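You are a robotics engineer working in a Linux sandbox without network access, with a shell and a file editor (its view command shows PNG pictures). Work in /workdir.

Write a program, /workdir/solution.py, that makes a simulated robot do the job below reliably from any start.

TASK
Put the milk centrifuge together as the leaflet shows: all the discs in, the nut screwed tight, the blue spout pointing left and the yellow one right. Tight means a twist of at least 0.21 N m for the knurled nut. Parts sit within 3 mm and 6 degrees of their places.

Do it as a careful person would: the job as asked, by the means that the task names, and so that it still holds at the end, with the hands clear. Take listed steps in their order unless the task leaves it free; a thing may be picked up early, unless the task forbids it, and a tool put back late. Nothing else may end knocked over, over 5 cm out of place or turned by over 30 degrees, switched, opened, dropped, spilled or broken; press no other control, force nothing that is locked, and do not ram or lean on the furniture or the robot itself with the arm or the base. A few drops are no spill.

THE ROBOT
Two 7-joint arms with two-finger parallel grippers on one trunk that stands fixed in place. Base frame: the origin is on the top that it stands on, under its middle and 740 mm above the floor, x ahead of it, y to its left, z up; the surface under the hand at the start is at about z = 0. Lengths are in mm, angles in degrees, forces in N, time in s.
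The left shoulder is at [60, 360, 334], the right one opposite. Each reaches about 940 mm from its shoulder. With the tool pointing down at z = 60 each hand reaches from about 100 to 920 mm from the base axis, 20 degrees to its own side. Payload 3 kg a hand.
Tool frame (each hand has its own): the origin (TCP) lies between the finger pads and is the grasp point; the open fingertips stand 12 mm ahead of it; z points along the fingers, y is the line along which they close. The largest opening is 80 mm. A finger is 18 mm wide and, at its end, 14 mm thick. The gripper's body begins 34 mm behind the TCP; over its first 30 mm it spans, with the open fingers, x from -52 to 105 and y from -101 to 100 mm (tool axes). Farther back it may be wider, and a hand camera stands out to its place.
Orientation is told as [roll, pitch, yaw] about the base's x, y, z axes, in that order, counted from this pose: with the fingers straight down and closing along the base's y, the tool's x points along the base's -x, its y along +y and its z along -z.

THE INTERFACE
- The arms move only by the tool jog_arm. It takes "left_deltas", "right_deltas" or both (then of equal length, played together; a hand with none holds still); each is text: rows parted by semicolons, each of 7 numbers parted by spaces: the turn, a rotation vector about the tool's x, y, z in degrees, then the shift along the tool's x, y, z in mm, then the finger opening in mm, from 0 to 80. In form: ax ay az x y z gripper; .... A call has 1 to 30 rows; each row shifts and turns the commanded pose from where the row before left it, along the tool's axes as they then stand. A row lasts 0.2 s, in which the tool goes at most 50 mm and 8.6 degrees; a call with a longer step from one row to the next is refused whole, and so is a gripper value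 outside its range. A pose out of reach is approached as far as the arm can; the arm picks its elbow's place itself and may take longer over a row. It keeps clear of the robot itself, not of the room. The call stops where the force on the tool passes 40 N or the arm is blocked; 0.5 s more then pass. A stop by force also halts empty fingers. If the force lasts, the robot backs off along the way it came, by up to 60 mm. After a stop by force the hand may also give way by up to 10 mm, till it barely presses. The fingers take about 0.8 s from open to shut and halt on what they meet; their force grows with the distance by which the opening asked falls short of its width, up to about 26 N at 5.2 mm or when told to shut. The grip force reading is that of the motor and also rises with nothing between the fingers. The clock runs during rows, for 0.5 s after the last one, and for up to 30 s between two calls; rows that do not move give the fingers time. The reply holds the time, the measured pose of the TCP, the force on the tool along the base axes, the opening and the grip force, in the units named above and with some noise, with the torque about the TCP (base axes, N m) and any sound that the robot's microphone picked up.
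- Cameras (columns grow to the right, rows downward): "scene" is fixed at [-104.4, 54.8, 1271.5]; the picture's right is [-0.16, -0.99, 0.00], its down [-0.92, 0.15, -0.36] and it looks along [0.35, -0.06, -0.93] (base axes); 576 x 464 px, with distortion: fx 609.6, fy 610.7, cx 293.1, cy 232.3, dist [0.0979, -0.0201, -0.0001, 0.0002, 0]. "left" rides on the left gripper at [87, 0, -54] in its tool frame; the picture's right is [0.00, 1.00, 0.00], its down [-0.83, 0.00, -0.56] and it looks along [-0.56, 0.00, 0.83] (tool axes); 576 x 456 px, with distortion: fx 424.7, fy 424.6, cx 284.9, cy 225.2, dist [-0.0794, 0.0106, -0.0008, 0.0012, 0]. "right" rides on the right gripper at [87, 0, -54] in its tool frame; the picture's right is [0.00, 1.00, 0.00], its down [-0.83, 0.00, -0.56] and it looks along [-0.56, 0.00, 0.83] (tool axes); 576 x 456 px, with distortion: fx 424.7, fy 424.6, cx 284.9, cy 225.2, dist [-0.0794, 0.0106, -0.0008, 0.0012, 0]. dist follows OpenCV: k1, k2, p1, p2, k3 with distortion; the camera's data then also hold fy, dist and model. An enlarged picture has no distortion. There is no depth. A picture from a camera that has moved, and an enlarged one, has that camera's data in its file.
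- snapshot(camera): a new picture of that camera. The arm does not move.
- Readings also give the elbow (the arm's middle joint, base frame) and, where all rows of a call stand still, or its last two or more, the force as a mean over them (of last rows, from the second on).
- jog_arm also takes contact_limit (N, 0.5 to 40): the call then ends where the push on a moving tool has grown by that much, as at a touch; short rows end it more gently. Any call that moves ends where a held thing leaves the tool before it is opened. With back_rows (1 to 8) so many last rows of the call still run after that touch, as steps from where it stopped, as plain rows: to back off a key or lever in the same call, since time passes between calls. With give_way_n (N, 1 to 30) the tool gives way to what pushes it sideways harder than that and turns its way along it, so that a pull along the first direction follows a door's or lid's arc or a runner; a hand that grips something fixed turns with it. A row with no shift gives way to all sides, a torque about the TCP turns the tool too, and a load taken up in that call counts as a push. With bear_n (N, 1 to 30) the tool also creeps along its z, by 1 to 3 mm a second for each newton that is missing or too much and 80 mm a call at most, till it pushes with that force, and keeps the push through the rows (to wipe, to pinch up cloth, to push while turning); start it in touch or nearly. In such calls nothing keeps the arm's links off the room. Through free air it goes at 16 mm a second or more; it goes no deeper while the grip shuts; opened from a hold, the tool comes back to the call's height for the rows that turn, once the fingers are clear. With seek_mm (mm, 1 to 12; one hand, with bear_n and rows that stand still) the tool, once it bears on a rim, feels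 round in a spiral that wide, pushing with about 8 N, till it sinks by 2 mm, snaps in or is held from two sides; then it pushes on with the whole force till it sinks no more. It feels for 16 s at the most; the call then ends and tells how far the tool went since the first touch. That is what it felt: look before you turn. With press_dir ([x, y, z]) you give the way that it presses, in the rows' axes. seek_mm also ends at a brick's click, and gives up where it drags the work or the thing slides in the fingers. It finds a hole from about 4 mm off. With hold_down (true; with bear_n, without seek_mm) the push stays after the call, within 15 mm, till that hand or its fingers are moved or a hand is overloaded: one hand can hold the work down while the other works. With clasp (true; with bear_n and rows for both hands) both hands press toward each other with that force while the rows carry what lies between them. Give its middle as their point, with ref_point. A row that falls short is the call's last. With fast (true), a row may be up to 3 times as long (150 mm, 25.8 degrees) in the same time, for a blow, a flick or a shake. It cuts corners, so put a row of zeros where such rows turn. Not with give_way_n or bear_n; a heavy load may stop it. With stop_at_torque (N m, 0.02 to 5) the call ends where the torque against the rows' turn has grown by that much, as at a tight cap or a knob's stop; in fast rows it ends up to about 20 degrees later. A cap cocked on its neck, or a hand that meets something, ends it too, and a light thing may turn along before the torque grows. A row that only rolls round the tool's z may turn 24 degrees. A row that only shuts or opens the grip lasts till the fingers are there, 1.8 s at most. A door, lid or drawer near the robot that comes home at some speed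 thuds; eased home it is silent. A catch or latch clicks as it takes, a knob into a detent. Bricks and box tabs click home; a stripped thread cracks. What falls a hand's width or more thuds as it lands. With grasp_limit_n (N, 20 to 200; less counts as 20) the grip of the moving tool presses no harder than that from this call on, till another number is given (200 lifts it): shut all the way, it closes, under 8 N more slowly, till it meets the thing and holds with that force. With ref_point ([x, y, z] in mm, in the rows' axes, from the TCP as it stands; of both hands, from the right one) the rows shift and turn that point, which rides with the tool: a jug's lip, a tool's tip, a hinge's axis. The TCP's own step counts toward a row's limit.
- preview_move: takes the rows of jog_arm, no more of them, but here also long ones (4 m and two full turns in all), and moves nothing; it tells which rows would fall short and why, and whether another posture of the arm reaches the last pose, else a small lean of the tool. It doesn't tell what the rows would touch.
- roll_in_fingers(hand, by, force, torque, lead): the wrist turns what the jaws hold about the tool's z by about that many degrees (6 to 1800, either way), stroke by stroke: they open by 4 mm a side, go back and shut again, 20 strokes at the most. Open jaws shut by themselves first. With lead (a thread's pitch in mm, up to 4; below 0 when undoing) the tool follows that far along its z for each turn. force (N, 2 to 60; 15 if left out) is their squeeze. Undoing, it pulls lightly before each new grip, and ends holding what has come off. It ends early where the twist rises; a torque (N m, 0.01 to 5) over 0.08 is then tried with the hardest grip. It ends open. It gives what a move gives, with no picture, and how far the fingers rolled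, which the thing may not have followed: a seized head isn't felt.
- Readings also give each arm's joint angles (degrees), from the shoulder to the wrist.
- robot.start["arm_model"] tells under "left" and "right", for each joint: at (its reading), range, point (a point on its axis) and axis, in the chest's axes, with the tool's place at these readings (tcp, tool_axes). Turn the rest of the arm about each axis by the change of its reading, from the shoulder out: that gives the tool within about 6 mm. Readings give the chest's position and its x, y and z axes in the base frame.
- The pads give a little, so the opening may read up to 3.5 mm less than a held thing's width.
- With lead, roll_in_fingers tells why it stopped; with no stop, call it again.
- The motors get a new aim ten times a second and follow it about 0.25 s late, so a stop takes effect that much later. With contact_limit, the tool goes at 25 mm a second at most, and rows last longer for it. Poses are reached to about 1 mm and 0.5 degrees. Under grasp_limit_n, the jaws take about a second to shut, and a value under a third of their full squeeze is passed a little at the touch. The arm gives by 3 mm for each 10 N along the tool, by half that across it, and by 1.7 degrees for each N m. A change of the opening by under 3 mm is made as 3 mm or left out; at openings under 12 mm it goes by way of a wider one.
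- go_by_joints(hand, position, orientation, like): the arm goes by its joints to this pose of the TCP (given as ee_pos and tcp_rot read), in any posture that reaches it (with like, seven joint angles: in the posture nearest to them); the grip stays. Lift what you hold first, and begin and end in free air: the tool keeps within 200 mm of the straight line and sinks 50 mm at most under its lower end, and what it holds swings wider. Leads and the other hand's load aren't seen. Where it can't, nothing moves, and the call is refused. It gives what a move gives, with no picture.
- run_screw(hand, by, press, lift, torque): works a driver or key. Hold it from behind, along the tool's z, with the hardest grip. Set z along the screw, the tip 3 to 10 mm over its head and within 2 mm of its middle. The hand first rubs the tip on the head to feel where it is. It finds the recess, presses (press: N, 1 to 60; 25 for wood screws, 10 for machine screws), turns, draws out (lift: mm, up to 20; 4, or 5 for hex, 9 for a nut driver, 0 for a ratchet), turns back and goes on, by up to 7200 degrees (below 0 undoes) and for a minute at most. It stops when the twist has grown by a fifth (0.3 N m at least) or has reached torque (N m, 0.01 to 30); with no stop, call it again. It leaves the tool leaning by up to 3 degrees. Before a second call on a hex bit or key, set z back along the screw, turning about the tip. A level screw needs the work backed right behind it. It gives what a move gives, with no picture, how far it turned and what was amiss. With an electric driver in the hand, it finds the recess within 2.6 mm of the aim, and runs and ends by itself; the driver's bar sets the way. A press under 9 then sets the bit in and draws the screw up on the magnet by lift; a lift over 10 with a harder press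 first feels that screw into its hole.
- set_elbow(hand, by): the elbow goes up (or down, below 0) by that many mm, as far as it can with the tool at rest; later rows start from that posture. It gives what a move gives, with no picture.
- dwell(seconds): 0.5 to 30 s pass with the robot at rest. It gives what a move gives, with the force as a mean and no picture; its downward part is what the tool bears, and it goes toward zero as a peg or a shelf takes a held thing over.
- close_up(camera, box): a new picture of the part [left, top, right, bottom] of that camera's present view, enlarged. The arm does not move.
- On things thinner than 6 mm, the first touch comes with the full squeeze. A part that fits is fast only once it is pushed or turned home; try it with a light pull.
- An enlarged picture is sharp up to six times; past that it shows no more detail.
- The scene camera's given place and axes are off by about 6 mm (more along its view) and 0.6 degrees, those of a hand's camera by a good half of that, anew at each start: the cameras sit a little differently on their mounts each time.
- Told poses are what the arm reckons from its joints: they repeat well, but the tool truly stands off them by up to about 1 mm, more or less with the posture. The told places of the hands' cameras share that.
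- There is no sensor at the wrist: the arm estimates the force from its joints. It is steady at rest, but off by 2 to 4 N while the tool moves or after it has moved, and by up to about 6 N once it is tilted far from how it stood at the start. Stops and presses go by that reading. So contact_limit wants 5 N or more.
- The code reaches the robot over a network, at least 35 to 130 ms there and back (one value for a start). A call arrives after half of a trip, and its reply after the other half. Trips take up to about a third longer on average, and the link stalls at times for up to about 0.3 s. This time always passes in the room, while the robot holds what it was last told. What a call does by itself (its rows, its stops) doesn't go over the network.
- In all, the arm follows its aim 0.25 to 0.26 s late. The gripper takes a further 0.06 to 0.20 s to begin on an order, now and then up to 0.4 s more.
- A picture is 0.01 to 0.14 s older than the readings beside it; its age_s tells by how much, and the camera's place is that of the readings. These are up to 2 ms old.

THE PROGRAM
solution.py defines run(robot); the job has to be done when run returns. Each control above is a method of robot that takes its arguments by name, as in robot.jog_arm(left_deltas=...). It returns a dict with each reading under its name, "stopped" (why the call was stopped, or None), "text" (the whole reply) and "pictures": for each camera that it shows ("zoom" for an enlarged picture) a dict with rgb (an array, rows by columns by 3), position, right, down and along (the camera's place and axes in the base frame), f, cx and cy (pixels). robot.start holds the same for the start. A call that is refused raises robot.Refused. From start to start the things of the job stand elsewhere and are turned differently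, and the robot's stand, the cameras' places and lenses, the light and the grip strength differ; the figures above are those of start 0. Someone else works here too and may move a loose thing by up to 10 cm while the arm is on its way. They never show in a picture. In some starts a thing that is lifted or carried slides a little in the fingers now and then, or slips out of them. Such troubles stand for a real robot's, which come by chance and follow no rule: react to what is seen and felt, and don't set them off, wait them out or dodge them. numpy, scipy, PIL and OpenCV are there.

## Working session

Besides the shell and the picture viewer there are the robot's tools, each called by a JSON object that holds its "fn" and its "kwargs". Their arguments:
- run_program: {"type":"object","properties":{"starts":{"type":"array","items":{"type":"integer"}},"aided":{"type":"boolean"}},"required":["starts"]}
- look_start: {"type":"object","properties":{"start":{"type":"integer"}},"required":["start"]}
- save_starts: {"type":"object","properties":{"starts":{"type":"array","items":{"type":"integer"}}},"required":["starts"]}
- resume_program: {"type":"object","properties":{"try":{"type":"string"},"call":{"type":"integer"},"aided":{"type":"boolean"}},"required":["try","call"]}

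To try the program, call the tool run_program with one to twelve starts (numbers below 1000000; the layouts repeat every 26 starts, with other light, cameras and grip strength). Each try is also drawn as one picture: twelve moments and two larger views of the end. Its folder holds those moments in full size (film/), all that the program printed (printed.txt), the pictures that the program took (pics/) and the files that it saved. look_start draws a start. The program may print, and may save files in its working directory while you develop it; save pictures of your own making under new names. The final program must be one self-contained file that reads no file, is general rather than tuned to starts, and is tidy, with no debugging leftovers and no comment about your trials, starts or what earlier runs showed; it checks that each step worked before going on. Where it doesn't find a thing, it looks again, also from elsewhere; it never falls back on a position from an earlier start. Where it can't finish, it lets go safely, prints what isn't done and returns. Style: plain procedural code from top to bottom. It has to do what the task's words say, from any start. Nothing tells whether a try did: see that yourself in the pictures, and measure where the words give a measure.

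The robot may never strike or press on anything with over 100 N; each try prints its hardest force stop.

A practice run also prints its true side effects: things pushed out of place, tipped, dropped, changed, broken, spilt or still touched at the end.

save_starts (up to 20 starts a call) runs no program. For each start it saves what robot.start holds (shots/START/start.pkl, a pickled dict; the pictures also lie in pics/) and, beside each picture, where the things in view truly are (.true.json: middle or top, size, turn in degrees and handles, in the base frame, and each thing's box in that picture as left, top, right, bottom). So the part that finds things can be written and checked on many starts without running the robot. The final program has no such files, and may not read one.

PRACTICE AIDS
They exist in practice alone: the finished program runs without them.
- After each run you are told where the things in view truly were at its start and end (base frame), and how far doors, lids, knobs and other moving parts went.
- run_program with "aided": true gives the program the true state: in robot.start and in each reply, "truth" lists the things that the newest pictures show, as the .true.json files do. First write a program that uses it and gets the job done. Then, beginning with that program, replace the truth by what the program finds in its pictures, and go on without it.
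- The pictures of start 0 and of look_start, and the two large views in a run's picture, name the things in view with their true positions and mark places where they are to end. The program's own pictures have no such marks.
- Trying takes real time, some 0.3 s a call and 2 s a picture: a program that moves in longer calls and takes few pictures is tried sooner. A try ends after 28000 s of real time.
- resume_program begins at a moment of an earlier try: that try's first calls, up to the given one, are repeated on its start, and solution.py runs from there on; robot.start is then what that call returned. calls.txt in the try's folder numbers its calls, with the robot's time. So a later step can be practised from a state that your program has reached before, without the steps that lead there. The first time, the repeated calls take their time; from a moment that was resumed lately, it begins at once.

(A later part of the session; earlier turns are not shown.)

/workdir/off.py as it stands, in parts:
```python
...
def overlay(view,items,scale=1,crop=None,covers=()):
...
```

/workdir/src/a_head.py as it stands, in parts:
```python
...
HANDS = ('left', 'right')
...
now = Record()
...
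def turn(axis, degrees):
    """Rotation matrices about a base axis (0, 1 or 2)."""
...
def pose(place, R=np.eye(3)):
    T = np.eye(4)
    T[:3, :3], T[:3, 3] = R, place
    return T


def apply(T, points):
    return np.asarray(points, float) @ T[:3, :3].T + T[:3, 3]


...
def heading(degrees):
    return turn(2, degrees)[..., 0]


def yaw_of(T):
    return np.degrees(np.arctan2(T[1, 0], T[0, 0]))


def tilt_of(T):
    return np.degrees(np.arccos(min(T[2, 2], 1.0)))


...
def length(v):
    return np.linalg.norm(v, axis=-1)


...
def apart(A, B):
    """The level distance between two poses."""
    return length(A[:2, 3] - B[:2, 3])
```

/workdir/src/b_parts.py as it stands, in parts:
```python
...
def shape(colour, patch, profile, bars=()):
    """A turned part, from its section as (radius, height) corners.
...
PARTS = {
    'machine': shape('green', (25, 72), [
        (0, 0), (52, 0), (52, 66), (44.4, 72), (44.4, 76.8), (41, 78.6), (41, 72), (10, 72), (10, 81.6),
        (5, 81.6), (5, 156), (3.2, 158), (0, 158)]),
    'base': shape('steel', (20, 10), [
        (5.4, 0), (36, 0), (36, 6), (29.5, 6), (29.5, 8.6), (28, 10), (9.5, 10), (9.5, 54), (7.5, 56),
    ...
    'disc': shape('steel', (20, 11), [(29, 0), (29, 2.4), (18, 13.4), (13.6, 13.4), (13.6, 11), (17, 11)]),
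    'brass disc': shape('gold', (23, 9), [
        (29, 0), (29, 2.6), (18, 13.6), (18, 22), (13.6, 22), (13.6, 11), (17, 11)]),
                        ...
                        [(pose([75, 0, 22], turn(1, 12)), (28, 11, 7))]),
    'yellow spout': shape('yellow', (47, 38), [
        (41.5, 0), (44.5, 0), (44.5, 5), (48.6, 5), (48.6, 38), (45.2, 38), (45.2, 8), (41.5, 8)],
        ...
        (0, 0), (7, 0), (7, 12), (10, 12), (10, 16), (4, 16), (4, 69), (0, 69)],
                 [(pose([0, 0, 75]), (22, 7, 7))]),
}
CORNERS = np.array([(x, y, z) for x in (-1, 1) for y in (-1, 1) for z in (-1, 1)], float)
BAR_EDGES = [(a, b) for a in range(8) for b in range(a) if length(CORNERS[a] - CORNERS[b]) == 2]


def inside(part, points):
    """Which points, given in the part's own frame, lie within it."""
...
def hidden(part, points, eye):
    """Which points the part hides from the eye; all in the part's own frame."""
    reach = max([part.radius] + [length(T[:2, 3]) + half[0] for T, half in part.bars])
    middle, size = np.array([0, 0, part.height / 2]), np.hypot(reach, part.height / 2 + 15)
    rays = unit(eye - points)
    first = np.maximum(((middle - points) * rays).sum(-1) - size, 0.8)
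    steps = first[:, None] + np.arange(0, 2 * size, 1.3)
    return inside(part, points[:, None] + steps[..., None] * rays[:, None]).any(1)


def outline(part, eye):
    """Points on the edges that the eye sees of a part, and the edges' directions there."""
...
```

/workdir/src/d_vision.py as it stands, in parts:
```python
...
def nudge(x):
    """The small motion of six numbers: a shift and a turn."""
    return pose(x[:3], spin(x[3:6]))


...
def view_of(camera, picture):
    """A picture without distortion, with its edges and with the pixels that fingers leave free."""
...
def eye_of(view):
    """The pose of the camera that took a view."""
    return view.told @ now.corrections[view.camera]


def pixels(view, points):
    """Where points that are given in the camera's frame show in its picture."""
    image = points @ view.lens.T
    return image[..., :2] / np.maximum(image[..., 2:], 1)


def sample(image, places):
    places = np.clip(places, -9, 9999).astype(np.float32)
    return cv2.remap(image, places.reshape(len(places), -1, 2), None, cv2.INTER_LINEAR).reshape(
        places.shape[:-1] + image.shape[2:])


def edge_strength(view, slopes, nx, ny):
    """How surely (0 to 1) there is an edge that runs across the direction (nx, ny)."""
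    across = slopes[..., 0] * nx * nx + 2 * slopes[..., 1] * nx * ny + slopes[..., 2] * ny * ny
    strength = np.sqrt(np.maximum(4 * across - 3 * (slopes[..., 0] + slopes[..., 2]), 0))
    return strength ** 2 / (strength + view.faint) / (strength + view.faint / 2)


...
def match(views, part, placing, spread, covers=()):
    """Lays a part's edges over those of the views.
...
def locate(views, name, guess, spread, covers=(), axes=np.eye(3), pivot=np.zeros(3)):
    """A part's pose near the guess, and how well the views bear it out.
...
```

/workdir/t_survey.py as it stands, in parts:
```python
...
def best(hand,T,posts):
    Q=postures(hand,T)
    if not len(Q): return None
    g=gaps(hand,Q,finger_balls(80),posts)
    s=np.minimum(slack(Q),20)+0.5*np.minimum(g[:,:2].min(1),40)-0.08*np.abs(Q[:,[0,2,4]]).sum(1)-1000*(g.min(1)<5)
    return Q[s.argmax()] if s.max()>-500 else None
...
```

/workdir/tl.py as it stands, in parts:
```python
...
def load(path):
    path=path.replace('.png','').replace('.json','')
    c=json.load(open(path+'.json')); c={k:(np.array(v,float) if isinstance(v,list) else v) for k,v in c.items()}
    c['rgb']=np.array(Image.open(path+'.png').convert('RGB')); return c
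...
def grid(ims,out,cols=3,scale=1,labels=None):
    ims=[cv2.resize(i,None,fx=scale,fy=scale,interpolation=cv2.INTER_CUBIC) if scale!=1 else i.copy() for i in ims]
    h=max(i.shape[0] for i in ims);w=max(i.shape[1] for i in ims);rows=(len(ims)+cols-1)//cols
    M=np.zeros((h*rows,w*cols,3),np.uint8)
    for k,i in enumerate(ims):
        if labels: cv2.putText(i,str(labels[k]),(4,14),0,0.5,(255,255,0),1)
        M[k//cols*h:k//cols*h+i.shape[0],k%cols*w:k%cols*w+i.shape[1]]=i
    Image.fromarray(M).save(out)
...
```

```bash
cd /workdir && cat >> off.py <<'E'
NAMES={'bowl base':'base','rubber ring':'ring','feed cone':'cone','cone disc':'disc','brass top disc':'brass disc','bowl hood':'hood','skim milk spout':'blue spout','cream spout':'yellow spout','float chamber':'chamber','red float':'float','milk bowl':'tank','tap plug':'tap'}
def truth_pose(t):
    n=NAMES.get(t['name'],t['name']);c=np.array(t['centre'],float)
    if n not in PARTS: return n,None
    if 'spout' in n: c=c-28*heading(t['yaw'])
    return n,pose([c[0],c[1],c[2]-PARTS[n].height/2],turn(2,t['yaw']))
def load_survey(s):
    D=pickle.load(open(f'runs/008_start{s}/survey.pkl','rb'))
    m=[float(v) for v in open(f'runs/008_start{s}/printed.txt').read().split('machine')[1].split()[:2]]
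    for h in HANDS:
        now.corrections[h]=np.eye(4)
        vs=[view_of(h,D[k]) for k in D if k.startswith('cal_'+h)]
        Ts=[locate([v],'machine',pose([*m,0]),(10,10,2,0,0,0)) for v in vs]
        M=pose(np.mean([T[:3,3] for T,q in Ts],0)*[1,1,0])
        x,q=match(vs,PARTS['machine'],lambda x,v:np.linalg.inv(v.told@nudge(x))@pose([x[6],x[7],0])@M,(3,3,3,.3,.3,.3,2,2))
        now.corrections[h]=nudge(x);M=pose([x[6],x[7],0])@M
    return D,[view_of(k.split('_')[1],D[k]) for k in D if k.startswith('survey')],M
E
cat > t2.py <<'E'
from off import *
import glob
for s in (0,5,7):
    D,vs,M=load_survey(s)
    tr=json.load(open(glob.glob(f'shots/{s}/pics/*scene*.true.json')[0]))['things']
    things=[truth_pose(t) for t in tr]+[('machine',M)]
    if s==0: things+=[('nut',pose([536,-556,0])),('tank',pose([466,-422,0]))]
    tab={h:np.median(np.vstack([v.rgb[::8,::8].reshape(-1,3) for v in vs if v.camera==h]),0) for h in HANDS}
    print(s,tab,[np.median(v.rgb.reshape(-1,3),0).round().tolist() for v in vs][:4])
    seen=set()
    for n,T in things:
        if T is None or n in seen: continue
        seen.add(n)
        P=PARTS[n];out=[]
        for v in vs:
            u=pixels(v,apply(np.linalg.inv(eye_of(v))@T,P.patch[0]*heading(np.arange(0,360,15))+P.patch[1]*Z))
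            if sample(v.free,u).min()>0:
                c=np.log((np.median(sample(v.rgb,u),0)+4)/(tab[v.camera]+4))
                out.append('%.2f %.2f %.2f'%(c[0]-c[1],c[2]-c[1],c.mean()))
        T2,q=locate(vs,n,T,(2,2,0,0,0,0))
        print('  ',n,' | '.join(out[:4]),'   ',(T2-T)[:2,3].round(1),round(q,2))
E
python3 t2.py
```

```text
0 {'left': array([83.28, 85.95, 86.27], dtype=float32), 'right': array([76.47, 85.08, 89.34], dtype=float32)} [[79.0, 82.0, 83.0], [85.0, 86.0, 85.0], [82.0, 85.0, 85.0], [86.0, 90.0, 92.0]]
   base 0.04 -0.05 0.21 | 0.03 -0.04 0.69 | 0.04 -0.05 0.73     [-0.2 -1.2] 0.39
   ring 0.69 -0.23 -0.08     [-0.3 -0.3] 0.56
   cone 0.02 0.03 -0.91 | 0.01 0.03 -0.84 | 0.01 0.02 -0.82     [-0.4 -1. ] 0.37
   disc 0.06 -0.04 0.01 | 0.04 -0.03 0.09     [-0.6 -0.7] 0.55
   brass disc 0.30 -0.89 -0.83 | 0.28 -0.81 -0.35 | 0.28 -0.80 -0.30     [-0.3 -0.8] 0.45
   hood 0.03 -0.04 0.53 | 0.03 -0.03 0.66     [-0.3 -1.2] 0.42
   blue spout -0.03 0.08 -0.11 | -0.01 0.04 0.17     [ 0.5 -0.8] 0.02
   yellow spout 0.24 -0.81 0.17 | 0.24 -0.65 0.26     [ 0.5 -0.5] 0.43
   chamber 0.04 -0.08 0.45 | 0.05 -0.08 0.54 | 0.05 -0.06 0.58     [ 0.1 -0.4] 0.49
   float 1.07 -0.10 -0.38 | 1.16 -0.17 -0.41     [ 0.2 -1.2] 0.52
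   machine -0.31 -0.25 -0.32 | -0.21 -0.18 0.09     [-0.  0.] 0.4
   nut 0.29 -0.77 -0.04 | 0.29 -0.75 -0.19 | 0.30 -0.82 -0.23     [-1.6 -1.9] 0.4
   tank 0.04 -0.04 0.54 | 0.02 -0.02 0.81 | 0.05 -0.08 0.23     [ 6.7 -4.6] 0.23
5 {'left': array([104.36,  92.26,  82.74], dtype=float32), 'right': array([102.3 ,  98.76,  92.4 ], dtype=float32)} [[93.0, 83.0, 75.0], [114.0, 98.0, 86.0], [111.0, 100.0, 90.0], [98.0, 89.0, 81.0]]
   base 0.02 -0.06 0.19 | 0.02 -0.06 0.43 | 0.02 -0.02 0.55     [ 1.  -1.4] 0.41
   ring 0.65 -0.24 -0.06 | 0.46 -0.18 0.05     [ 1.8 -1.6] 0.51
   cone 0.00 0.02 -0.84 | 0.02 -0.03 -0.92     [ 1.9 -1.1] 0.44
   disc 0.02 -0.03 0.31 | 0.01 -0.04 0.38     [ 2.  -1.2] 0.59
   brass disc 0.25 -0.82 -0.55 | 0.26 -0.81 -0.45 | 0.28 -0.82 -0.14     [ 0.8 -1.1] 0.49
   hood 0.02 -0.05 0.34 | 0.01 -0.03 0.71 | 0.01 -0.02 0.67     [ 1.9 -1. ] 0.44
   blue spout -0.03 0.12 -0.18     [-0.4 -1.1] 0.02
   yellow spout 0.22 -0.81 0.03 | 0.19 -0.64 0.47     [ 0.8 -0.1] 0.48
   chamber 0.05 -0.09 0.40 | 0.04 -0.07 0.56 | 0.05 -0.07 0.62     [ 0.3 -0.1] 0.53
   float 1.12 -0.16 -0.24     [0.9 0.9] 0.46
   machine -0.28 -0.24 -0.33 | -0.29 -0.23 -0.17     [-0.  -0.3] 0.35
7 {'left': array([95.01, 92.2 , 85.66], dtype=float32), 'right': array([99.11, 96.78, 90.8 ], dtype=float32)} [[93.0, 90.0, 84.0], [100.0, 96.0, 87.0], [92.0, 90.0, 85.0], [94.0, 92.0, 87.0]]
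   base 0.05 -0.05 0.17 | 0.05 -0.06 0.27 | 0.02 -0.04 0.66     [-0.2  0.7] 0.34
   ring 0.69 -0.24 -0.15 | 0.72 -0.24 -0.12     [-1.8  0.2] 0.48
   cone 0.02 0.00 -0.95 | 0.01 -0.00 -0.78     [-0.6 -0.8] 0.39
   disc 0.06 -0.04 0.06     [-0.9 -0.2] 0.5
   brass disc 0.30 -0.82 -0.58 | 0.29 -0.74 -0.29     [-0.5  0.5] 0.5
   hood 0.05 -0.05 0.25 | 0.03 -0.03 0.71     [-0.7  0.9] 0.43
   blue spout -0.02 0.04 -0.31 | -0.01 0.06 -0.25     [1.6 0.9] 0.03
   chamber 0.04 -0.08 0.36 | 0.04 -0.06 0.41 | 0.04 -0.07 0.53     [-0.4 -0.8] 0.47
   float 1.23 -0.19 -0.37 | 1.01 -0.11 -0.23     [-1.7  0.1] 0.49
   tank 0.02 -0.05 0.44 | 0.02 -0.03 0.41 | 0.03 -0.07 0.43     [-0.9 -0.8] 0.32
   machine -0.32 -0.27 -0.34 | -0.25 -0.22 -0.03     [ 0.4 -0.1] 0.41
```

```bash
cd /workdir && sed -i "s/    if 'spout' in n: c=c-28\*heading(t\['yaw'\])/    if 'blue' in n: t=dict(t,yaw=t['yaw']+180)\n    if 'spout' in n: c=c-28*heading(t['yaw'])/" off.py && cat > t3.py <<'E'
from off import *
D,vs,M=load_survey(0)
tab={h:np.median(np.vstack([v.rgb[::8,::8].reshape(-1,3) for v in vs if v.camera==h]),0) for h in HANDS}
def col(v,u,w):
    c=np.log((np.median(v.rgb[w-2:w+3,u-2:u+3].reshape(-1,3),0)+4)/(tab[v.camera]+4));return np.array([c[0]-c[1],c[2]-c[1],c.mean()])
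print('wood',col(vs[0],330,270),col(vs[0],470,260),col(vs[0],298,232),col(vs[0],368,232),col(vs[4],235,415),col(vs[0],283,298))
print('blue',col(vs[4],270,133),col(vs[4],175,165),col(vs[4],250,165),col(vs[5],510,140))
print('leaflet',col(vs[3],200,258),col(vs[3],300,350),'floor',col(vs[1],490,60),'arm',col(vs[1],310,60),'wall',col(vs[5],40,150))
print('tap',col(vs[7],172,262),col(vs[6],440,268),'cord',col(vs[3],157,105),'shadow',col(vs[4],210,165),col(vs[1],310,105))
E
python3 t3.py; cat > t4.py <<'E'
from off import *
ims=[]
for s in range(20):
    p=pickle.load(open(f'shots/{s}/start.pkl','rb'))['pictures']['scene']
    ims.append(p['rgb'][:300,130:530])
tl.grid(ims,'v/s.png',5,0.9,list(range(20)))
E
python3 t4.py
```

```text
wood [ 0.25 -0.35  0.03] [ 0.25 -0.36  0.02] [ 0.26 -0.36  0.17] [ 0.26 -0.36  0.14] [ 0.27 -0.41  0.03] [ 0.25 -0.34 -0.34]
blue [-0.31  0.31  0.32] [-0.42  0.37 -0.66] [-0.29  0.31 -0.15] [-0.37  0.33  0.33]
leaflet [ 0.05 -0.07  0.55] [ 0.05 -0.06  0.67] floor [ 0.33 -0.19  0.01] arm [ 0.03 -0.01  0.33] wall [ 0.06 -0.09  0.54]
tap [ 0.03 -0.01 -0.69] [ 0.06  0.   -0.59] cord [ 0.01  0.05 -0.59] shadow [-0.01  0.07 -0.43] [-0.02  0.04 -0.25]
```

View /workdir/v/s.png

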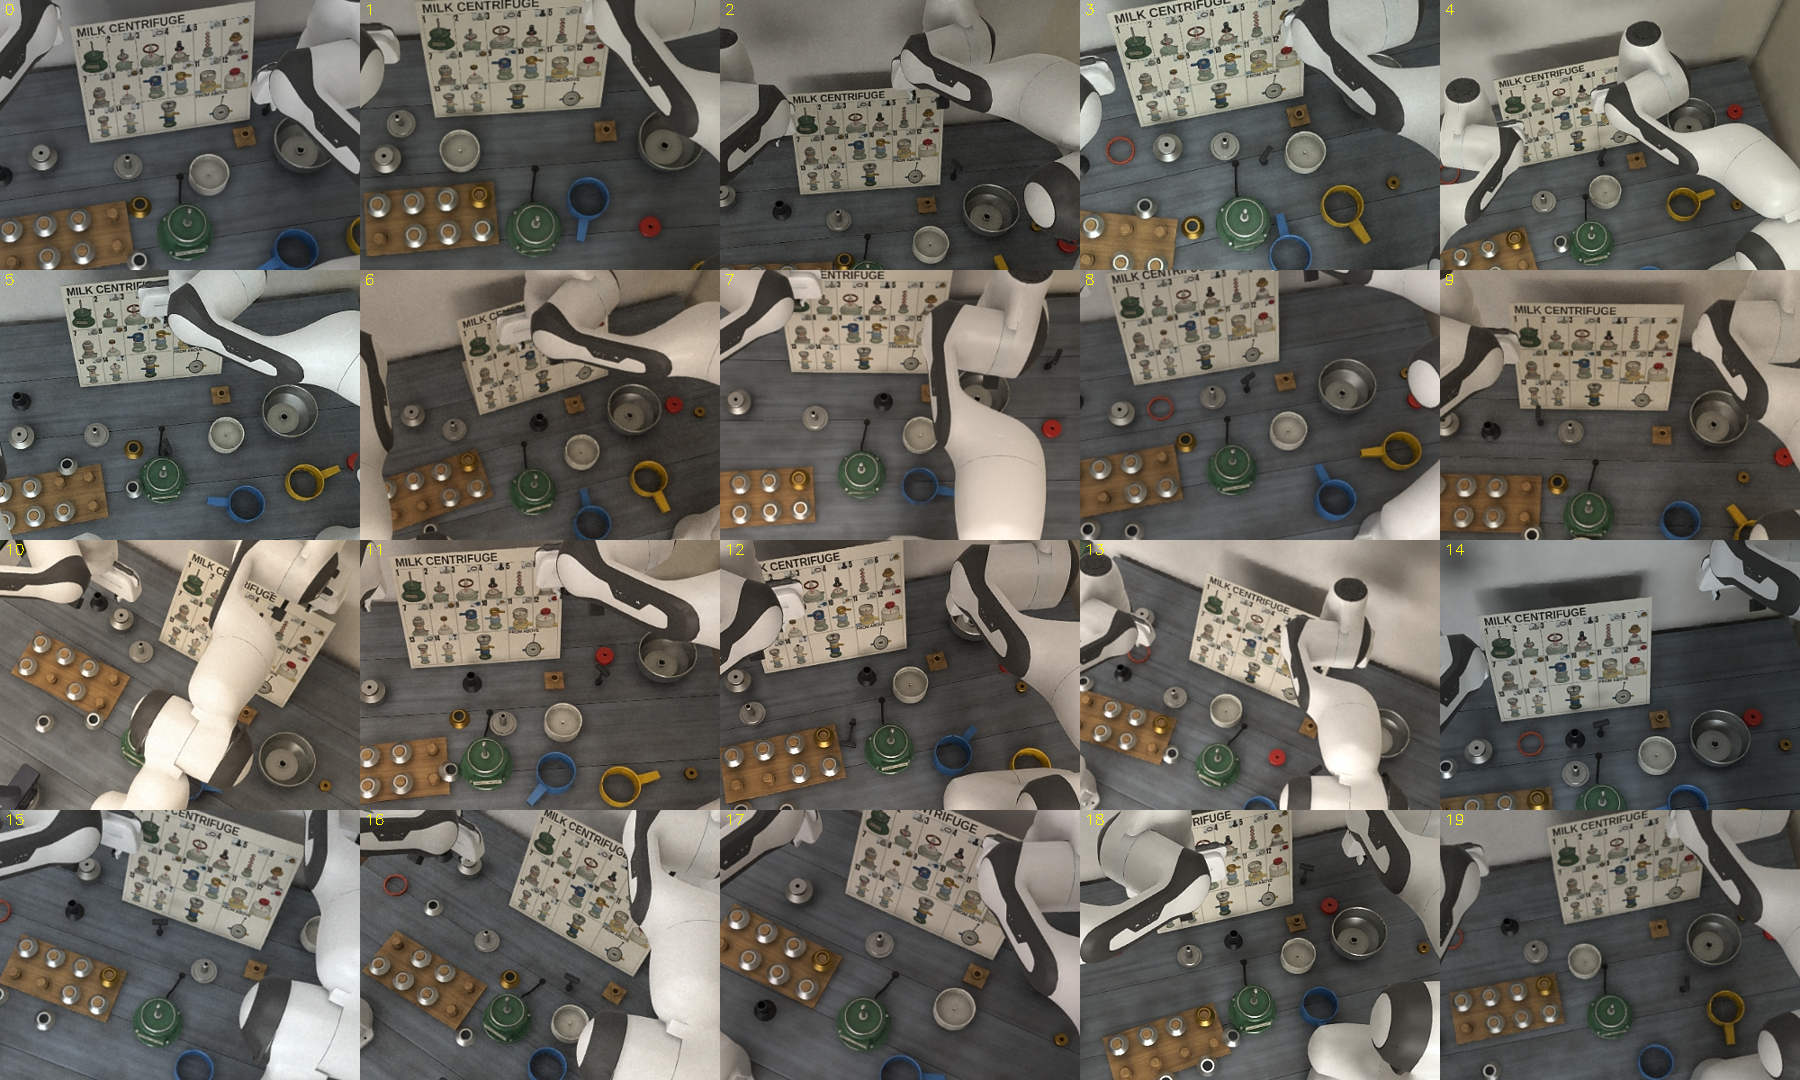

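```bash
cd /workdir && python3 - <<'E'
import re
s=open('src/b_parts.py').read()
s=s.replace("'steel'","'grey'").replace("shape('yellow'","shape('gold'")
s=s.replace("""                 [(pose([0, 0, 75]), (22, 7, 7))]),
}""","""                 [(pose([0, 0, 75]), (22, 7, 7))]),
    'leaflet': shape('grey', (0, 0), [(0, 0), (0, 1)],
                     [(pose([69.5, 0, 133.5], turn(1, -62.5)), (150.5, 210, 0.1))]),
}
ORDER = ['base', 'ring', 'cone'] + ['disc'] * 7 + [
    'brass disc', 'hood', 'nut', 'blue spout', 'yellow spout', 'chamber', 'float', 'tank', 'tap']
ON_PEG = 18.3""")
s=s.replace("reach = max([part.radius] + [length(T[:2, 3]) + half[0] for T, half in part.bars])\n    middle, size = np.array([0, 0, part.height / 2]), np.hypot(reach, part.height / 2 + 15)",
"middle, size = part.height / 2 * Z, np.hypot(part.radius, part.height / 2)\n    size = max([size] + [length(T[:3, 3] - middle) + length(half) for T, half in part.bars])")
open('src/b_parts.py','w').write(s)
E
cat > src/e_survey.py <<'E'


# ---------------------------------------------------------------- finding things on the table

# Colours relative to the table top, as logarithms: red to green, blue to green, brightness.
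COLOURS = [('grey', 0, 0, -0.2), ('grey', 0.03, -0.05, 0.5), ('black', 0.02, 0.02, -0.85),
           ('red', 0.6, -0.22, -0.1), ('red', 1.1, -0.15, -0.3), ('gold', 0.26, -0.72, -0.2),
           ('wood', 0.25, -0.36, 0), ('blue', -0.33, 0.31, -0.1), ('green', -0.28, -0.24, -0.25)]
CELL, CHART_CORNER, CHART_SIZE = 2.0, np.array([40.0, -860.0]), (390, 860)


def table_colour(views):
    return np.median(np.vstack([view.rgb[::8, ::8].reshape(-1, 3) for view in views]), 0)


def colour_mask(view, colour):
    if not hasattr(view, 'colours'):
        c = np.log((cv2.blur(view.rgb, (2, 2)) + 4) / (now.table[view.camera] + 4))
        c = np.dstack([c[..., 0] - c[..., 1], c[..., 2] - c[..., 1], c.mean(2)])
        view.colours = np.argmin([length((c - known[1:]) * (1, 1, 0.35)) for known in COLOURS], 0)
    return np.array([known[0] == colour for known in COLOURS], np.float32)[view.colours]


def edge_mask(view, direction):
    """How surely an edge of about that direction in the picture lies at or next to each pixel."""
    if not hasattr(view, 'edges'):
        view.edges = [cv2.dilate(edge_strength(view, view.slopes, -dy, dx).astype(np.float32), np.ones((3, 3)))
                      for dx, dy, _ in heading(np.arange(0, 180, 15))]
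    return view.edges[round(np.degrees(np.arctan2(direction[1], direction[0])) / 15) % 12]


def chart(views, points, mask):
    """For each place on the table: the mean of mask(view, index) at the points, set out from there."""
    total = np.zeros(CHART_SIZE[::-1] + (2,), np.float32)
    for view in views:
        eye = eye_of(view)
        rays = np.array([(u, v, 1) for u in (0, view.free.shape[1]) for v in (0, view.free.shape[0])])
        rays = rays @ np.linalg.inv(view.lens).T @ eye[:3, :3].T
        cells = (eye[:2, 3] + rays[:, :2] * eye[2, 3] / np.maximum(-rays[:, 2:], 0.2) - CHART_CORNER) / CELL
        low, high = np.clip([cells.min(0), cells.max(0)], 0, CHART_SIZE).astype(int)
        free = view.free.astype(np.float32)
        for index, point in enumerate(points if np.all(high > low) else ()):
            origin = point + [*(CHART_CORNER + CELL * low), 0] - eye[:3, 3]
            warp = view.lens @ eye[:3, :3].T @ np.column_stack([CELL * X, CELL * Y, origin])
            total[low[1]:high[1], low[0]:high[0]] += cv2.warpPerspective(
                cv2.merge([mask(view, index) * free, free]), warp, tuple(map(int, high - low)),
                flags=cv2.WARP_INVERSE_MAP | cv2.INTER_LINEAR)
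    return total[..., 0] / np.maximum(total[..., 1], 0.8 * len(points))


def colour_chart(views, colour, points):
    masks = {id(view): colour_mask(view, colour) for view in views}
    return chart(views, points, lambda view, _: masks[id(view)])


def patch_points(part):
    return part.patch[0] * heading(np.arange(0, 360, 45)) + part.patch[1] * Z


def colour_share(views, part, T, points):
    """How much of the given points of a part has its colour."""
    right = seen = 0
    for view in views:
        places = pixels(view, apply(np.linalg.inv(eye_of(view)) @ T, points))
        right += (sample(colour_mask(view, part.colour), places) * sample(view.free, places)).sum()
        seen += sample(view.free, places).sum()
    return right / max(seen, 1)


def proposals(views, name):
    """Poses at which the views show something like that part, best first."""
    part, found = PARTS[name], []
    points, directions = outline(part, np.array([0.1, 0, 450]))
    chosen = np.flatnonzero(np.abs(directions[:, 2]) < 0.1)
    if 'spout' in name:
        chosen = chosen[length(points[chosen, :2]) < part.radius + 0.1]
    chosen = now.dice.permutation(chosen)[:45]
    for height in (0, ON_PEG) if 'disc' in name else (0,):
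        colour = colour_chart(views, part.colour, patch_points(part) + height * Z)
        for yaw in range(0, 180, 15) if name == 'tap' else (0,):
            T = pose(height * Z, turn(2, yaw))
            along = directions[chosen] @ T[:3, :3].T
            score = chart(views, apply(T, points[chosen]),
                          lambda view, index: edge_mask(view, along[index] @ view.told[:3, :3]))
            score *= np.minimum(colour + 0.3, 1)
            tops = np.argwhere((score == cv2.dilate(score, np.ones((9, 9)))) & (score > 0.15))
            found += [(score[j, i], pose([*(CHART_CORNER + CELL * np.array([i, j])), 0]) @ T) for j, i in tops]
    return [T for _, T in sorted(found, key=lambda item: -item[0])]


def showing(views, name, T):
    """The views that show a good share of the part."""
    part = PARTS[name]
    rim = np.vstack([part.radius * heading(np.arange(0, 360, 30)) + z * Z for z in (0, part.height)])
    return [view for view in views
            if sample(view.free, pixels(view, apply(np.linalg.inv(eye_of(view)) @ T, rim))).mean() > 0.6]


def spout_yaw(views, name, T):
    """The way that a spout points, roughly, from its colour."""
    bar, half = PARTS[name].bars[0]
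    top = apply(bar, [(x, y, half[2]) for x in (-10, 0, 10, 20) for y in (-9, 0, 9)])
    yaws = np.arange(0, 360, 3)
    shares = [colour_share(views, PARTS[name], T @ pose(0 * Z, turn(2, yaw)), top) for yaw in yaws]
    return yaws[np.argmax(sum(np.roll(shares, k) for k in range(-2, 3)))]


def examine(views, name, guess):
    """A thing of that name near the guess, with a score for how well the views bear it out."""
    views = showing(views, name, guess)
    part = PARTS[name]
    if 'spout' in name and views:
        guess = guess @ pose(0 * Z, turn(2, spout_yaw(views, name, guess)))
    spread = [2, 2, 0, 0, 0, 5 if part.bars else 0]
    if 'disc' in name and guess[2, 3] < ON_PEG - 5:
        spread[2:5] = 1.5, 4, 4
    T, support = locate(views, name, guess, spread)
    share = colour_share(views, part, T, patch_points(part))
    return Record(name=name, pose=T, score=support * min(share + 0.3, 1))


def overlaps(thing, others):
    return any(apart(thing.pose, other.pose) < 0.8 * max(PARTS[thing.name].radius, PARTS[other.name].radius, 25)
               for other in others)


def find(views, names, known):
    """As many of the named things as the views show apart from the known ones."""
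    options = []
    for name in dict.fromkeys(names):
        tried = []
        for T in proposals(views, name):
            guess = Record(name=name, pose=T)
            if len(tried) < 2 * names.count(name) + 3 and not overlaps(guess, known) and in_the_open(T) and all(
                    apart(T, other) > 8 or abs(T[2, 3] - other[2, 3]) > 5 for other in tried):
                tried.append(T)
                options.append(examine(views, name, T))
    found = []
    for thing in sorted(options, key=lambda thing: -thing.score):
        wanted = names.count(thing.name) > sum(other.name == thing.name for other in found)
        if wanted and thing.score > 0.24 and not overlaps(thing, found):
            found.append(thing)
    now.options=options
    return found


def in_the_open(T):
    """Whether a loose thing could stand there."""
    x, y, _ = apply(np.linalg.inv(now.leaflet), T[:3, 3])
    return (x < 0 or abs(y) > 210) and apart(T, now.machine) > 65 and abs(T[1, 3] - now.machine[1, 3]) < 690
E
cat > t5.py <<'E'
from off import *
import glob
for s in map(int,sys.argv[1:]):
    D,vs,M=load_survey(s)
    now.machine=M
    now.table={h:table_colour([v for v in vs if v.camera==h]) for h in HANDS}
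    t=time.time()
    now.leaflet,q=locate(vs,'leaflet',pose([285,-14,0])@M,(15,15,0,0,0,1.5))
    print('leaflet',(now.leaflet-M)[:2,3],yaw_of(now.leaflet),q,time.time()-t)
    f=find(vs,ORDER,[])
    print(time.time()-t,len(f))
    tr=[truth_pose(t) for t in json.load(open(glob.glob(f'shots/{s}/pics/*scene*.true.json')[0]))['things']]
    for n in dict.fromkeys(ORDER):
        o=[round(float(a.score),2) for a in now.options if a.name==n and not any(apart(a.pose,b.pose)<5 for b in f if b.name==n)]
        for a in f:
            if a.name==n:
                e=[(a.pose-T)[:3,3].round(1) for m,T in tr if m==n and apart(a.pose,T)<30]
                print('  ',n,a.pose[:3,3].round(1),'yaw %.0f tilt %.0f score %.2f'%(yaw_of(a.pose),tilt_of(a.pose),a.score),e)
        print('      others',n,sorted(o)[::-1][:4])
    tl.grid([overlay(v,[(a.name,a.pose) for a in f]+[('leaflet',now.leaflet)]) for v in vs],'v/s.png',3)
E
python3 t5.py 5 7 0
```

```text
leaflet [302.91   0.5 ] -0.14738453368286317 0.5092693999615094 0.18840360641479492
15.885078191757202 19
   base [463.4 273.6   0. ] yaw 0 tilt 0 score 0.41 [array([ 1.4, -1.4,  0. ])]
      others base [0.3, 0.21, 0.2, 0.2]
   ring [448.9 656.5   0. ] yaw 0 tilt 0 score 0.52 [array([ 1.9, -1.5, -0.4])]
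      others ring [0.13, 0.09, 0.08, 0.08]
   cone [587.1 483.9   0. ] yaw 0 tilt 0 score 0.45 [array([ 2.1, -1.1, -0.2])]
      others cone [0.06, 0.05, 0.05, 0.0]
   disc [248.9 380.2  18.3] yaw 0 tilt 0 score 0.61 [array([ 0.9, -0.8,  0. ])]
   disc [243.4 462.   18.3] yaw 0 tilt 0 score 0.61 [array([ 1.4, -1. ,  0. ])]
   disc [238.  543.7  18.3] yaw 0 tilt 0 score 0.59 [array([ 2. , -1.3,  0. ])]
   disc [325.7 467.7  18.3] yaw 0 tilt 0 score 0.54 [array([ 1.7, -1.3,  0. ])]
   disc [320.2 549.4  18.3] yaw 0 tilt 0 score 0.54 [array([ 2.2, -0.6,  0. ])]
   disc [378.9 363.7   4.4] yaw -0 tilt 9 score 0.52 [array([ 0.9, -1.3, -1.9])]
   disc [295.2 182.6  -0.5] yaw -0 tilt 6 score 0.41 [array([ 1.2, -2.4, -5.8])]
      others disc [0.32, 0.3, 0.27, 0.24]
   brass disc [408.8 170.7   0.5] yaw 0 tilt 1 score 0.50 [array([ 0.8, -1.3,  0.5])]
      others brass disc [0.07, 0.07, 0.05]
   hood [472. 484.   0.] yaw 0 tilt 0 score 0.44 [array([ 2., -1.,  0.])]
      others hood [0.18, 0.13, 0.13, 0.12]
   nut [ 579.2 -365.5    0. ] yaw 0 tilt 0 score 0.46 []
      others nut [0.14, 0.13, 0.11, 0.11]
   blue spout [ 212.7 -119.5    0. ] yaw 79 tilt 0 score 0.47 [array([ 0.5, -0.1,  0. ])]
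      others blue spout [0.07, 0.07]
   yellow spout [ 257.6 -292.2    0. ] yaw -74 tilt 0 score 0.49 [array([0.8, 0. , 0. ])]
      others yellow spout [0.1, 0.06, 0.05, 0.05]
   chamber [416.3 -95.    0. ] yaw 0 tilt 0 score 0.56 [array([0.3, 0. , 0. ])]
      others chamber [0.39, 0.2, 0.12, 0.07]
   float [ 302.8 -450.1    0. ] yaw 0 tilt 0 score 0.45 [array([0.8, 0.9, 0. ])]
      others float [0.07, 0.06, 0.06, 0.05]
   tank [ 454.4 -268.9    0. ] yaw 0 tilt 0 score 0.37 []
      others tank [0.08, 0.07, 0.07, 0.05]
   tap [388.3  77.2   0. ] yaw 16 tilt 0 score 0.26 []
      others tap [0.21, 0.16, 0.16, 0.12]
leaflet [299.21  -9.89] -0.9641759332456944 0.5382864959001473 0.16643238067626953
13.654420137405396 19
   base [473.6 -67.4   0. ] yaw 0 tilt 0 score 0.34 [array([-0.4,  0.6,  0. ])]
      others base [0.29, 0.21, 0.2, 0.19]
   ring [413.5 290.3   0. ] yaw 0 tilt 0 score 0.51 [array([-1.5,  0.3, -0.4])]
      others ring [0.07, 0.06, 0.05, 0.04]
   cone [ 521.4 -264.7    0. ] yaw 0 tilt 0 score 0.43 [array([-0.6, -0.7, -0.2])]
      others cone [0.07, 0.07, 0.05, 0.0]
   disc [289.3  54.4  18.3] yaw 0 tilt 0 score 0.65 [array([-0.7,  0.4,  0. ])]
   disc [202.7 131.1  18.3] yaw 0 tilt 0 score 0.64 [array([-0.3,  0.1,  0. ])]
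   disc [207.7  49.4  18.3] yaw 0 tilt 0 score 0.64 [array([-0.3,  0.4,  0. ])]
   disc [284.3 136.1  18.3] yaw 0 tilt 0 score 0.63 [array([-0.7,  0.1,  0. ])]
   disc [212.8 -32.5  18.3] yaw 0 tilt 0 score 0.58 [array([-0.2, -0.5,  0. ])]
   disc [286.1 312.   -0.5] yaw 0 tilt 1 score 0.55 [array([-0.9,  0. , -0.8])]
   disc [471.6 270.9   3. ] yaw 0 tilt 7 score 0.52 [array([-1.4, -0.1, -1.3])]
      others disc [0.34, 0.33, 0.33, 0.31]
   brass disc [294.3 -27.4  18.3] yaw 0 tilt 0 score 0.54 [array([-0.7,  0.6,  0.3])]
      others brass disc [0.14, 0.08, 0.07]
   hood [513.6 147.1   0. ] yaw 0 tilt 0 score 0.46 [array([-0.4,  1.1,  0. ])]
      others hood [0.16, 0.11, 0.11, 0.11]
   nut [ 383.3 -652.     0. ] yaw 0 tilt 0 score 0.39 []
      others nut [0.14, 0.14, 0.12, 0.09]
   blue spout [ 270.5 -359.     0. ] yaw -102 tilt 0 score 0.43 [array([-0.8, -0.5,  0. ])]
      others blue spout [0.07, 0.06]
   yellow spout [ 101.  -580.3    0. ] yaw -6 tilt 0 score 0.39 []
      others yellow spout [0.11, 0.05, 0.04, 0.03]
   chamber [ 415.5 -365.9    0. ] yaw 0 tilt 0 score 0.48 [array([-0.5, -0.9,  0. ])]
      others chamber [0.27, 0.24, 0.14, 0.08]
   float [ 433.2 -734.9    0. ] yaw 0 tilt 0 score 0.49 [array([-1.8,  0.1,  0. ])]
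      others float [0.07, 0.06, 0.06, 0.05]
   tank [ 520.1 -528.8    0. ] yaw 0 tilt 0 score 0.33 [array([-0.9, -0.8,  0. ])]
      others tank [0.1, 0.06, 0.06, 0.05]
   tap [ 615.5 -734.1    0. ] yaw 154 tilt 0 score 0.33 []
      others tap [0.16, 0.13, 0.11, 0.07]
leaflet [282.54 -15.06] 0.06668186442055679 0.5766649525817085 0.1958916187286377
16.476906538009644 18
   base [508.8   8.7   0. ] yaw 0 tilt 0 score 0.41 [array([-0.2, -1.3,  0. ])]
      others base [0.33, 0.19, 0.18, 0.17]
   ring [608.7 451.7   0. ] yaw 0 tilt 0 score 0.57 [array([-0.3, -0.3, -0.4])]
      others ring [0.13, 0.05, 0.04, 0.03]
   cone [533.7 327.    0. ] yaw 0 tilt 0 score 0.37 [array([-0.3, -1. , -0.2])]
      others cone [0.1, 0.08, 0.08, 0.06]
   disc [298.3 230.4  18.3] yaw 0 tilt 0 score 0.69 [array([-0.7, -0.6,  0. ])]
   disc [298.3 148.6  18.3] yaw 0 tilt 0 score 0.66 [array([-0.7, -0.4,  0. ])]
   disc [380.5 312.2  18.3] yaw 0 tilt 0 score 0.59 [array([-0.5, -0.8,  0. ])]
   disc [380.5 230.3  18.3] yaw 0 tilt 0 score 0.58 [array([-0.5, -0.7,  0. ])]
   disc [214.2 287.2  -0.1] yaw -0 tilt 1 score 0.56 [array([-0.8, -0.8, -0.4])]
   disc [380.6 148.4  18.3] yaw 0 tilt 0 score 0.56 [array([-0.4, -0.6,  0. ])]
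   disc [258.6  21.6   2.9] yaw -0 tilt 7 score 0.55 [array([-0.4, -0.4, -1.4])]
      others disc [0.31, 0.22, 0.19, 0.18]
   brass disc [396.6  -4.   -2. ] yaw 0 tilt 0 score 0.55 [array([-0.4, -1. , -2. ])]
      others brass disc [0.06, 0.06, 0.04]
   hood [557.8 216.7   0. ] yaw 0 tilt 0 score 0.44 [array([-0.2, -1.3,  0. ])]
      others hood [0.21, 0.17, 0.14, 0.12]
   nut [ 534.3 -558.     0. ] yaw 0 tilt 0 score 0.40 []
      others nut [0.17, 0.11, 0.09, 0.08]
   blue spout [ 217.3 -340.2    0. ] yaw 112 tilt 0 score 0.41 [array([ 0.3, -1. ,  0. ])]
      others blue spout [0.08, 0.07, 0.06]
   yellow spout [ 227.8 -523.6    0. ] yaw -142 tilt 0 score 0.44 [array([ 0.5, -0.4,  0. ])]
      others yellow spout [0.1, 0.05, 0.04, 0.03]
   chamber [ 445.2 -184.3    0. ] yaw 0 tilt 0 score 0.50 [array([ 0.2, -0.3,  0. ])]
      others chamber [0.35, 0.15, 0.12, 0.08]
   float [ 616.2 -505.3    0. ] yaw 0 tilt 0 score 0.52 [array([ 0.2, -1.3,  0. ])]
      others float [0.06, 0.05, 0.05, 0.04]
   tank [ 476.1 -426.6    0. ] yaw 0 tilt 0 score 0.32 []
      others tank [0.07, 0.07, 0.07, 0.06]
      others tap [0.18, 0.17, 0.11, 0.11]
```

```bash
cd /workdir && cat > t6.py <<'E'
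from off import *
D,vs,M=load_survey(0)
SH=pickle.load(open('runs/005_start0/shots.pkl','rb'));S6=pickle.load(open('runs/006_start0/shots.pkl','rb'))
def V(h,*cs):
    o=[]
    for c in cs:
        v=view_of(h,c);v.free[3:-3,3:-3]=1;o.append(v)
    return o
sets={
'tap':(V('right',S6['tap_0_-20'],S6['tap_-90_30'],S6['tap_50_25']),(604,-379,-120)),
'tank':(V('right',S6['tank_0_-25'],S6['tank_-70_25']),(466,-422,0)),
'blue spout':(V('right',S6['blue_-130_25'],SH['blue_-130_-20']),(217,-340,112)),
'yellow spout':(V('right',SH['yellow_-130_-20'],S6['yellow_-170_25']),(227,-523,-142)),
'chamber':(V('right',SH['chamber_0_-20'],S6['chamber_45_25']),(445,-184,0)),
'nut':(V('right',S6['nut_-40_-20'],S6['nut_-100_25']),(535,-557,0)),
}
if __name__=='__main__':
  ims=[]
  for n,(v,(x,y,a)) in sets.items():
    T=pose([x,y,0],turn(2,a));best=(0,)
    for k in range(8):
        g=T@nudge(np.r_[now.dice.normal(size=2)*4,0,0,0,now.dice.normal()*(20 if n=='tap' else 1)])
        T2,q=locate(v,n,g,(3,3,0,0,0,5 if PARTS[n].bars else 0))
        if q>best[0]: best=(q,T2)
    T=best[1];print(n,T[:3,3],yaw_of(T),best[0])
    for a in v: ims.append(overlay(a,[(n,T)],1))
  tl.grid(ims[:12],'v/s.png',4,0.8)
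E
python3 - <<'E'
import sys; sys.argv=['x']
exec(open('/workdir/t5.py').read().split('for s in')[0])
D,vs,M=load_survey(0);now.machine=M
now.table={h:table_colour([v for v in vs if v.camera==h]) for h in HANDS}
now.leaflet=pose([282,-14,0])@M
find(vs,['tap'],[]);print([(a.pose[:2,3],yaw_of(a.pose),a.score) for a in now.options])
E
python3 t6.py
```

```text
[(array([ 604.57, -369.04]), np.float64(63.070376492802374), np.float64(0.18751599886802942)), (array([ 801.76, -637.9 ]), np.float64(89.63787116251103), np.float64(0.10692660675826769)), (array([ 801.8, -621.9]), np.float64(89.98715411477404), np.float64(0.10108514509797563)), (array([ 533.1 , -426.09]), np.float64(88.27064025333823), np.float64(0.09594881347246333)), (array([ 554.38, -438.18]), np.float64(88.35695496360948), np.float64(0.16848469173092734))]
tap [ 604.32 -368.22    0.  ] -109.90090458935065 0.14095601029783383
tank [ 474.69 -426.17    0.  ] 0.32124709658023703 0.20100322970978882
blue spout [ 217.17 -340.44    0.  ] 116.1245809651276 0.2847251544730686
yellow spout [ 227.05 -523.86    0.  ] -142.28200137399497 0.28212730700213895
chamber [ 445.24 -184.01    0.  ] -2.075383518403335 0.2573089509702663
nut [ 534.41 -557.59    0.  ] -0.2239227791706588 0.2039253093484473
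```

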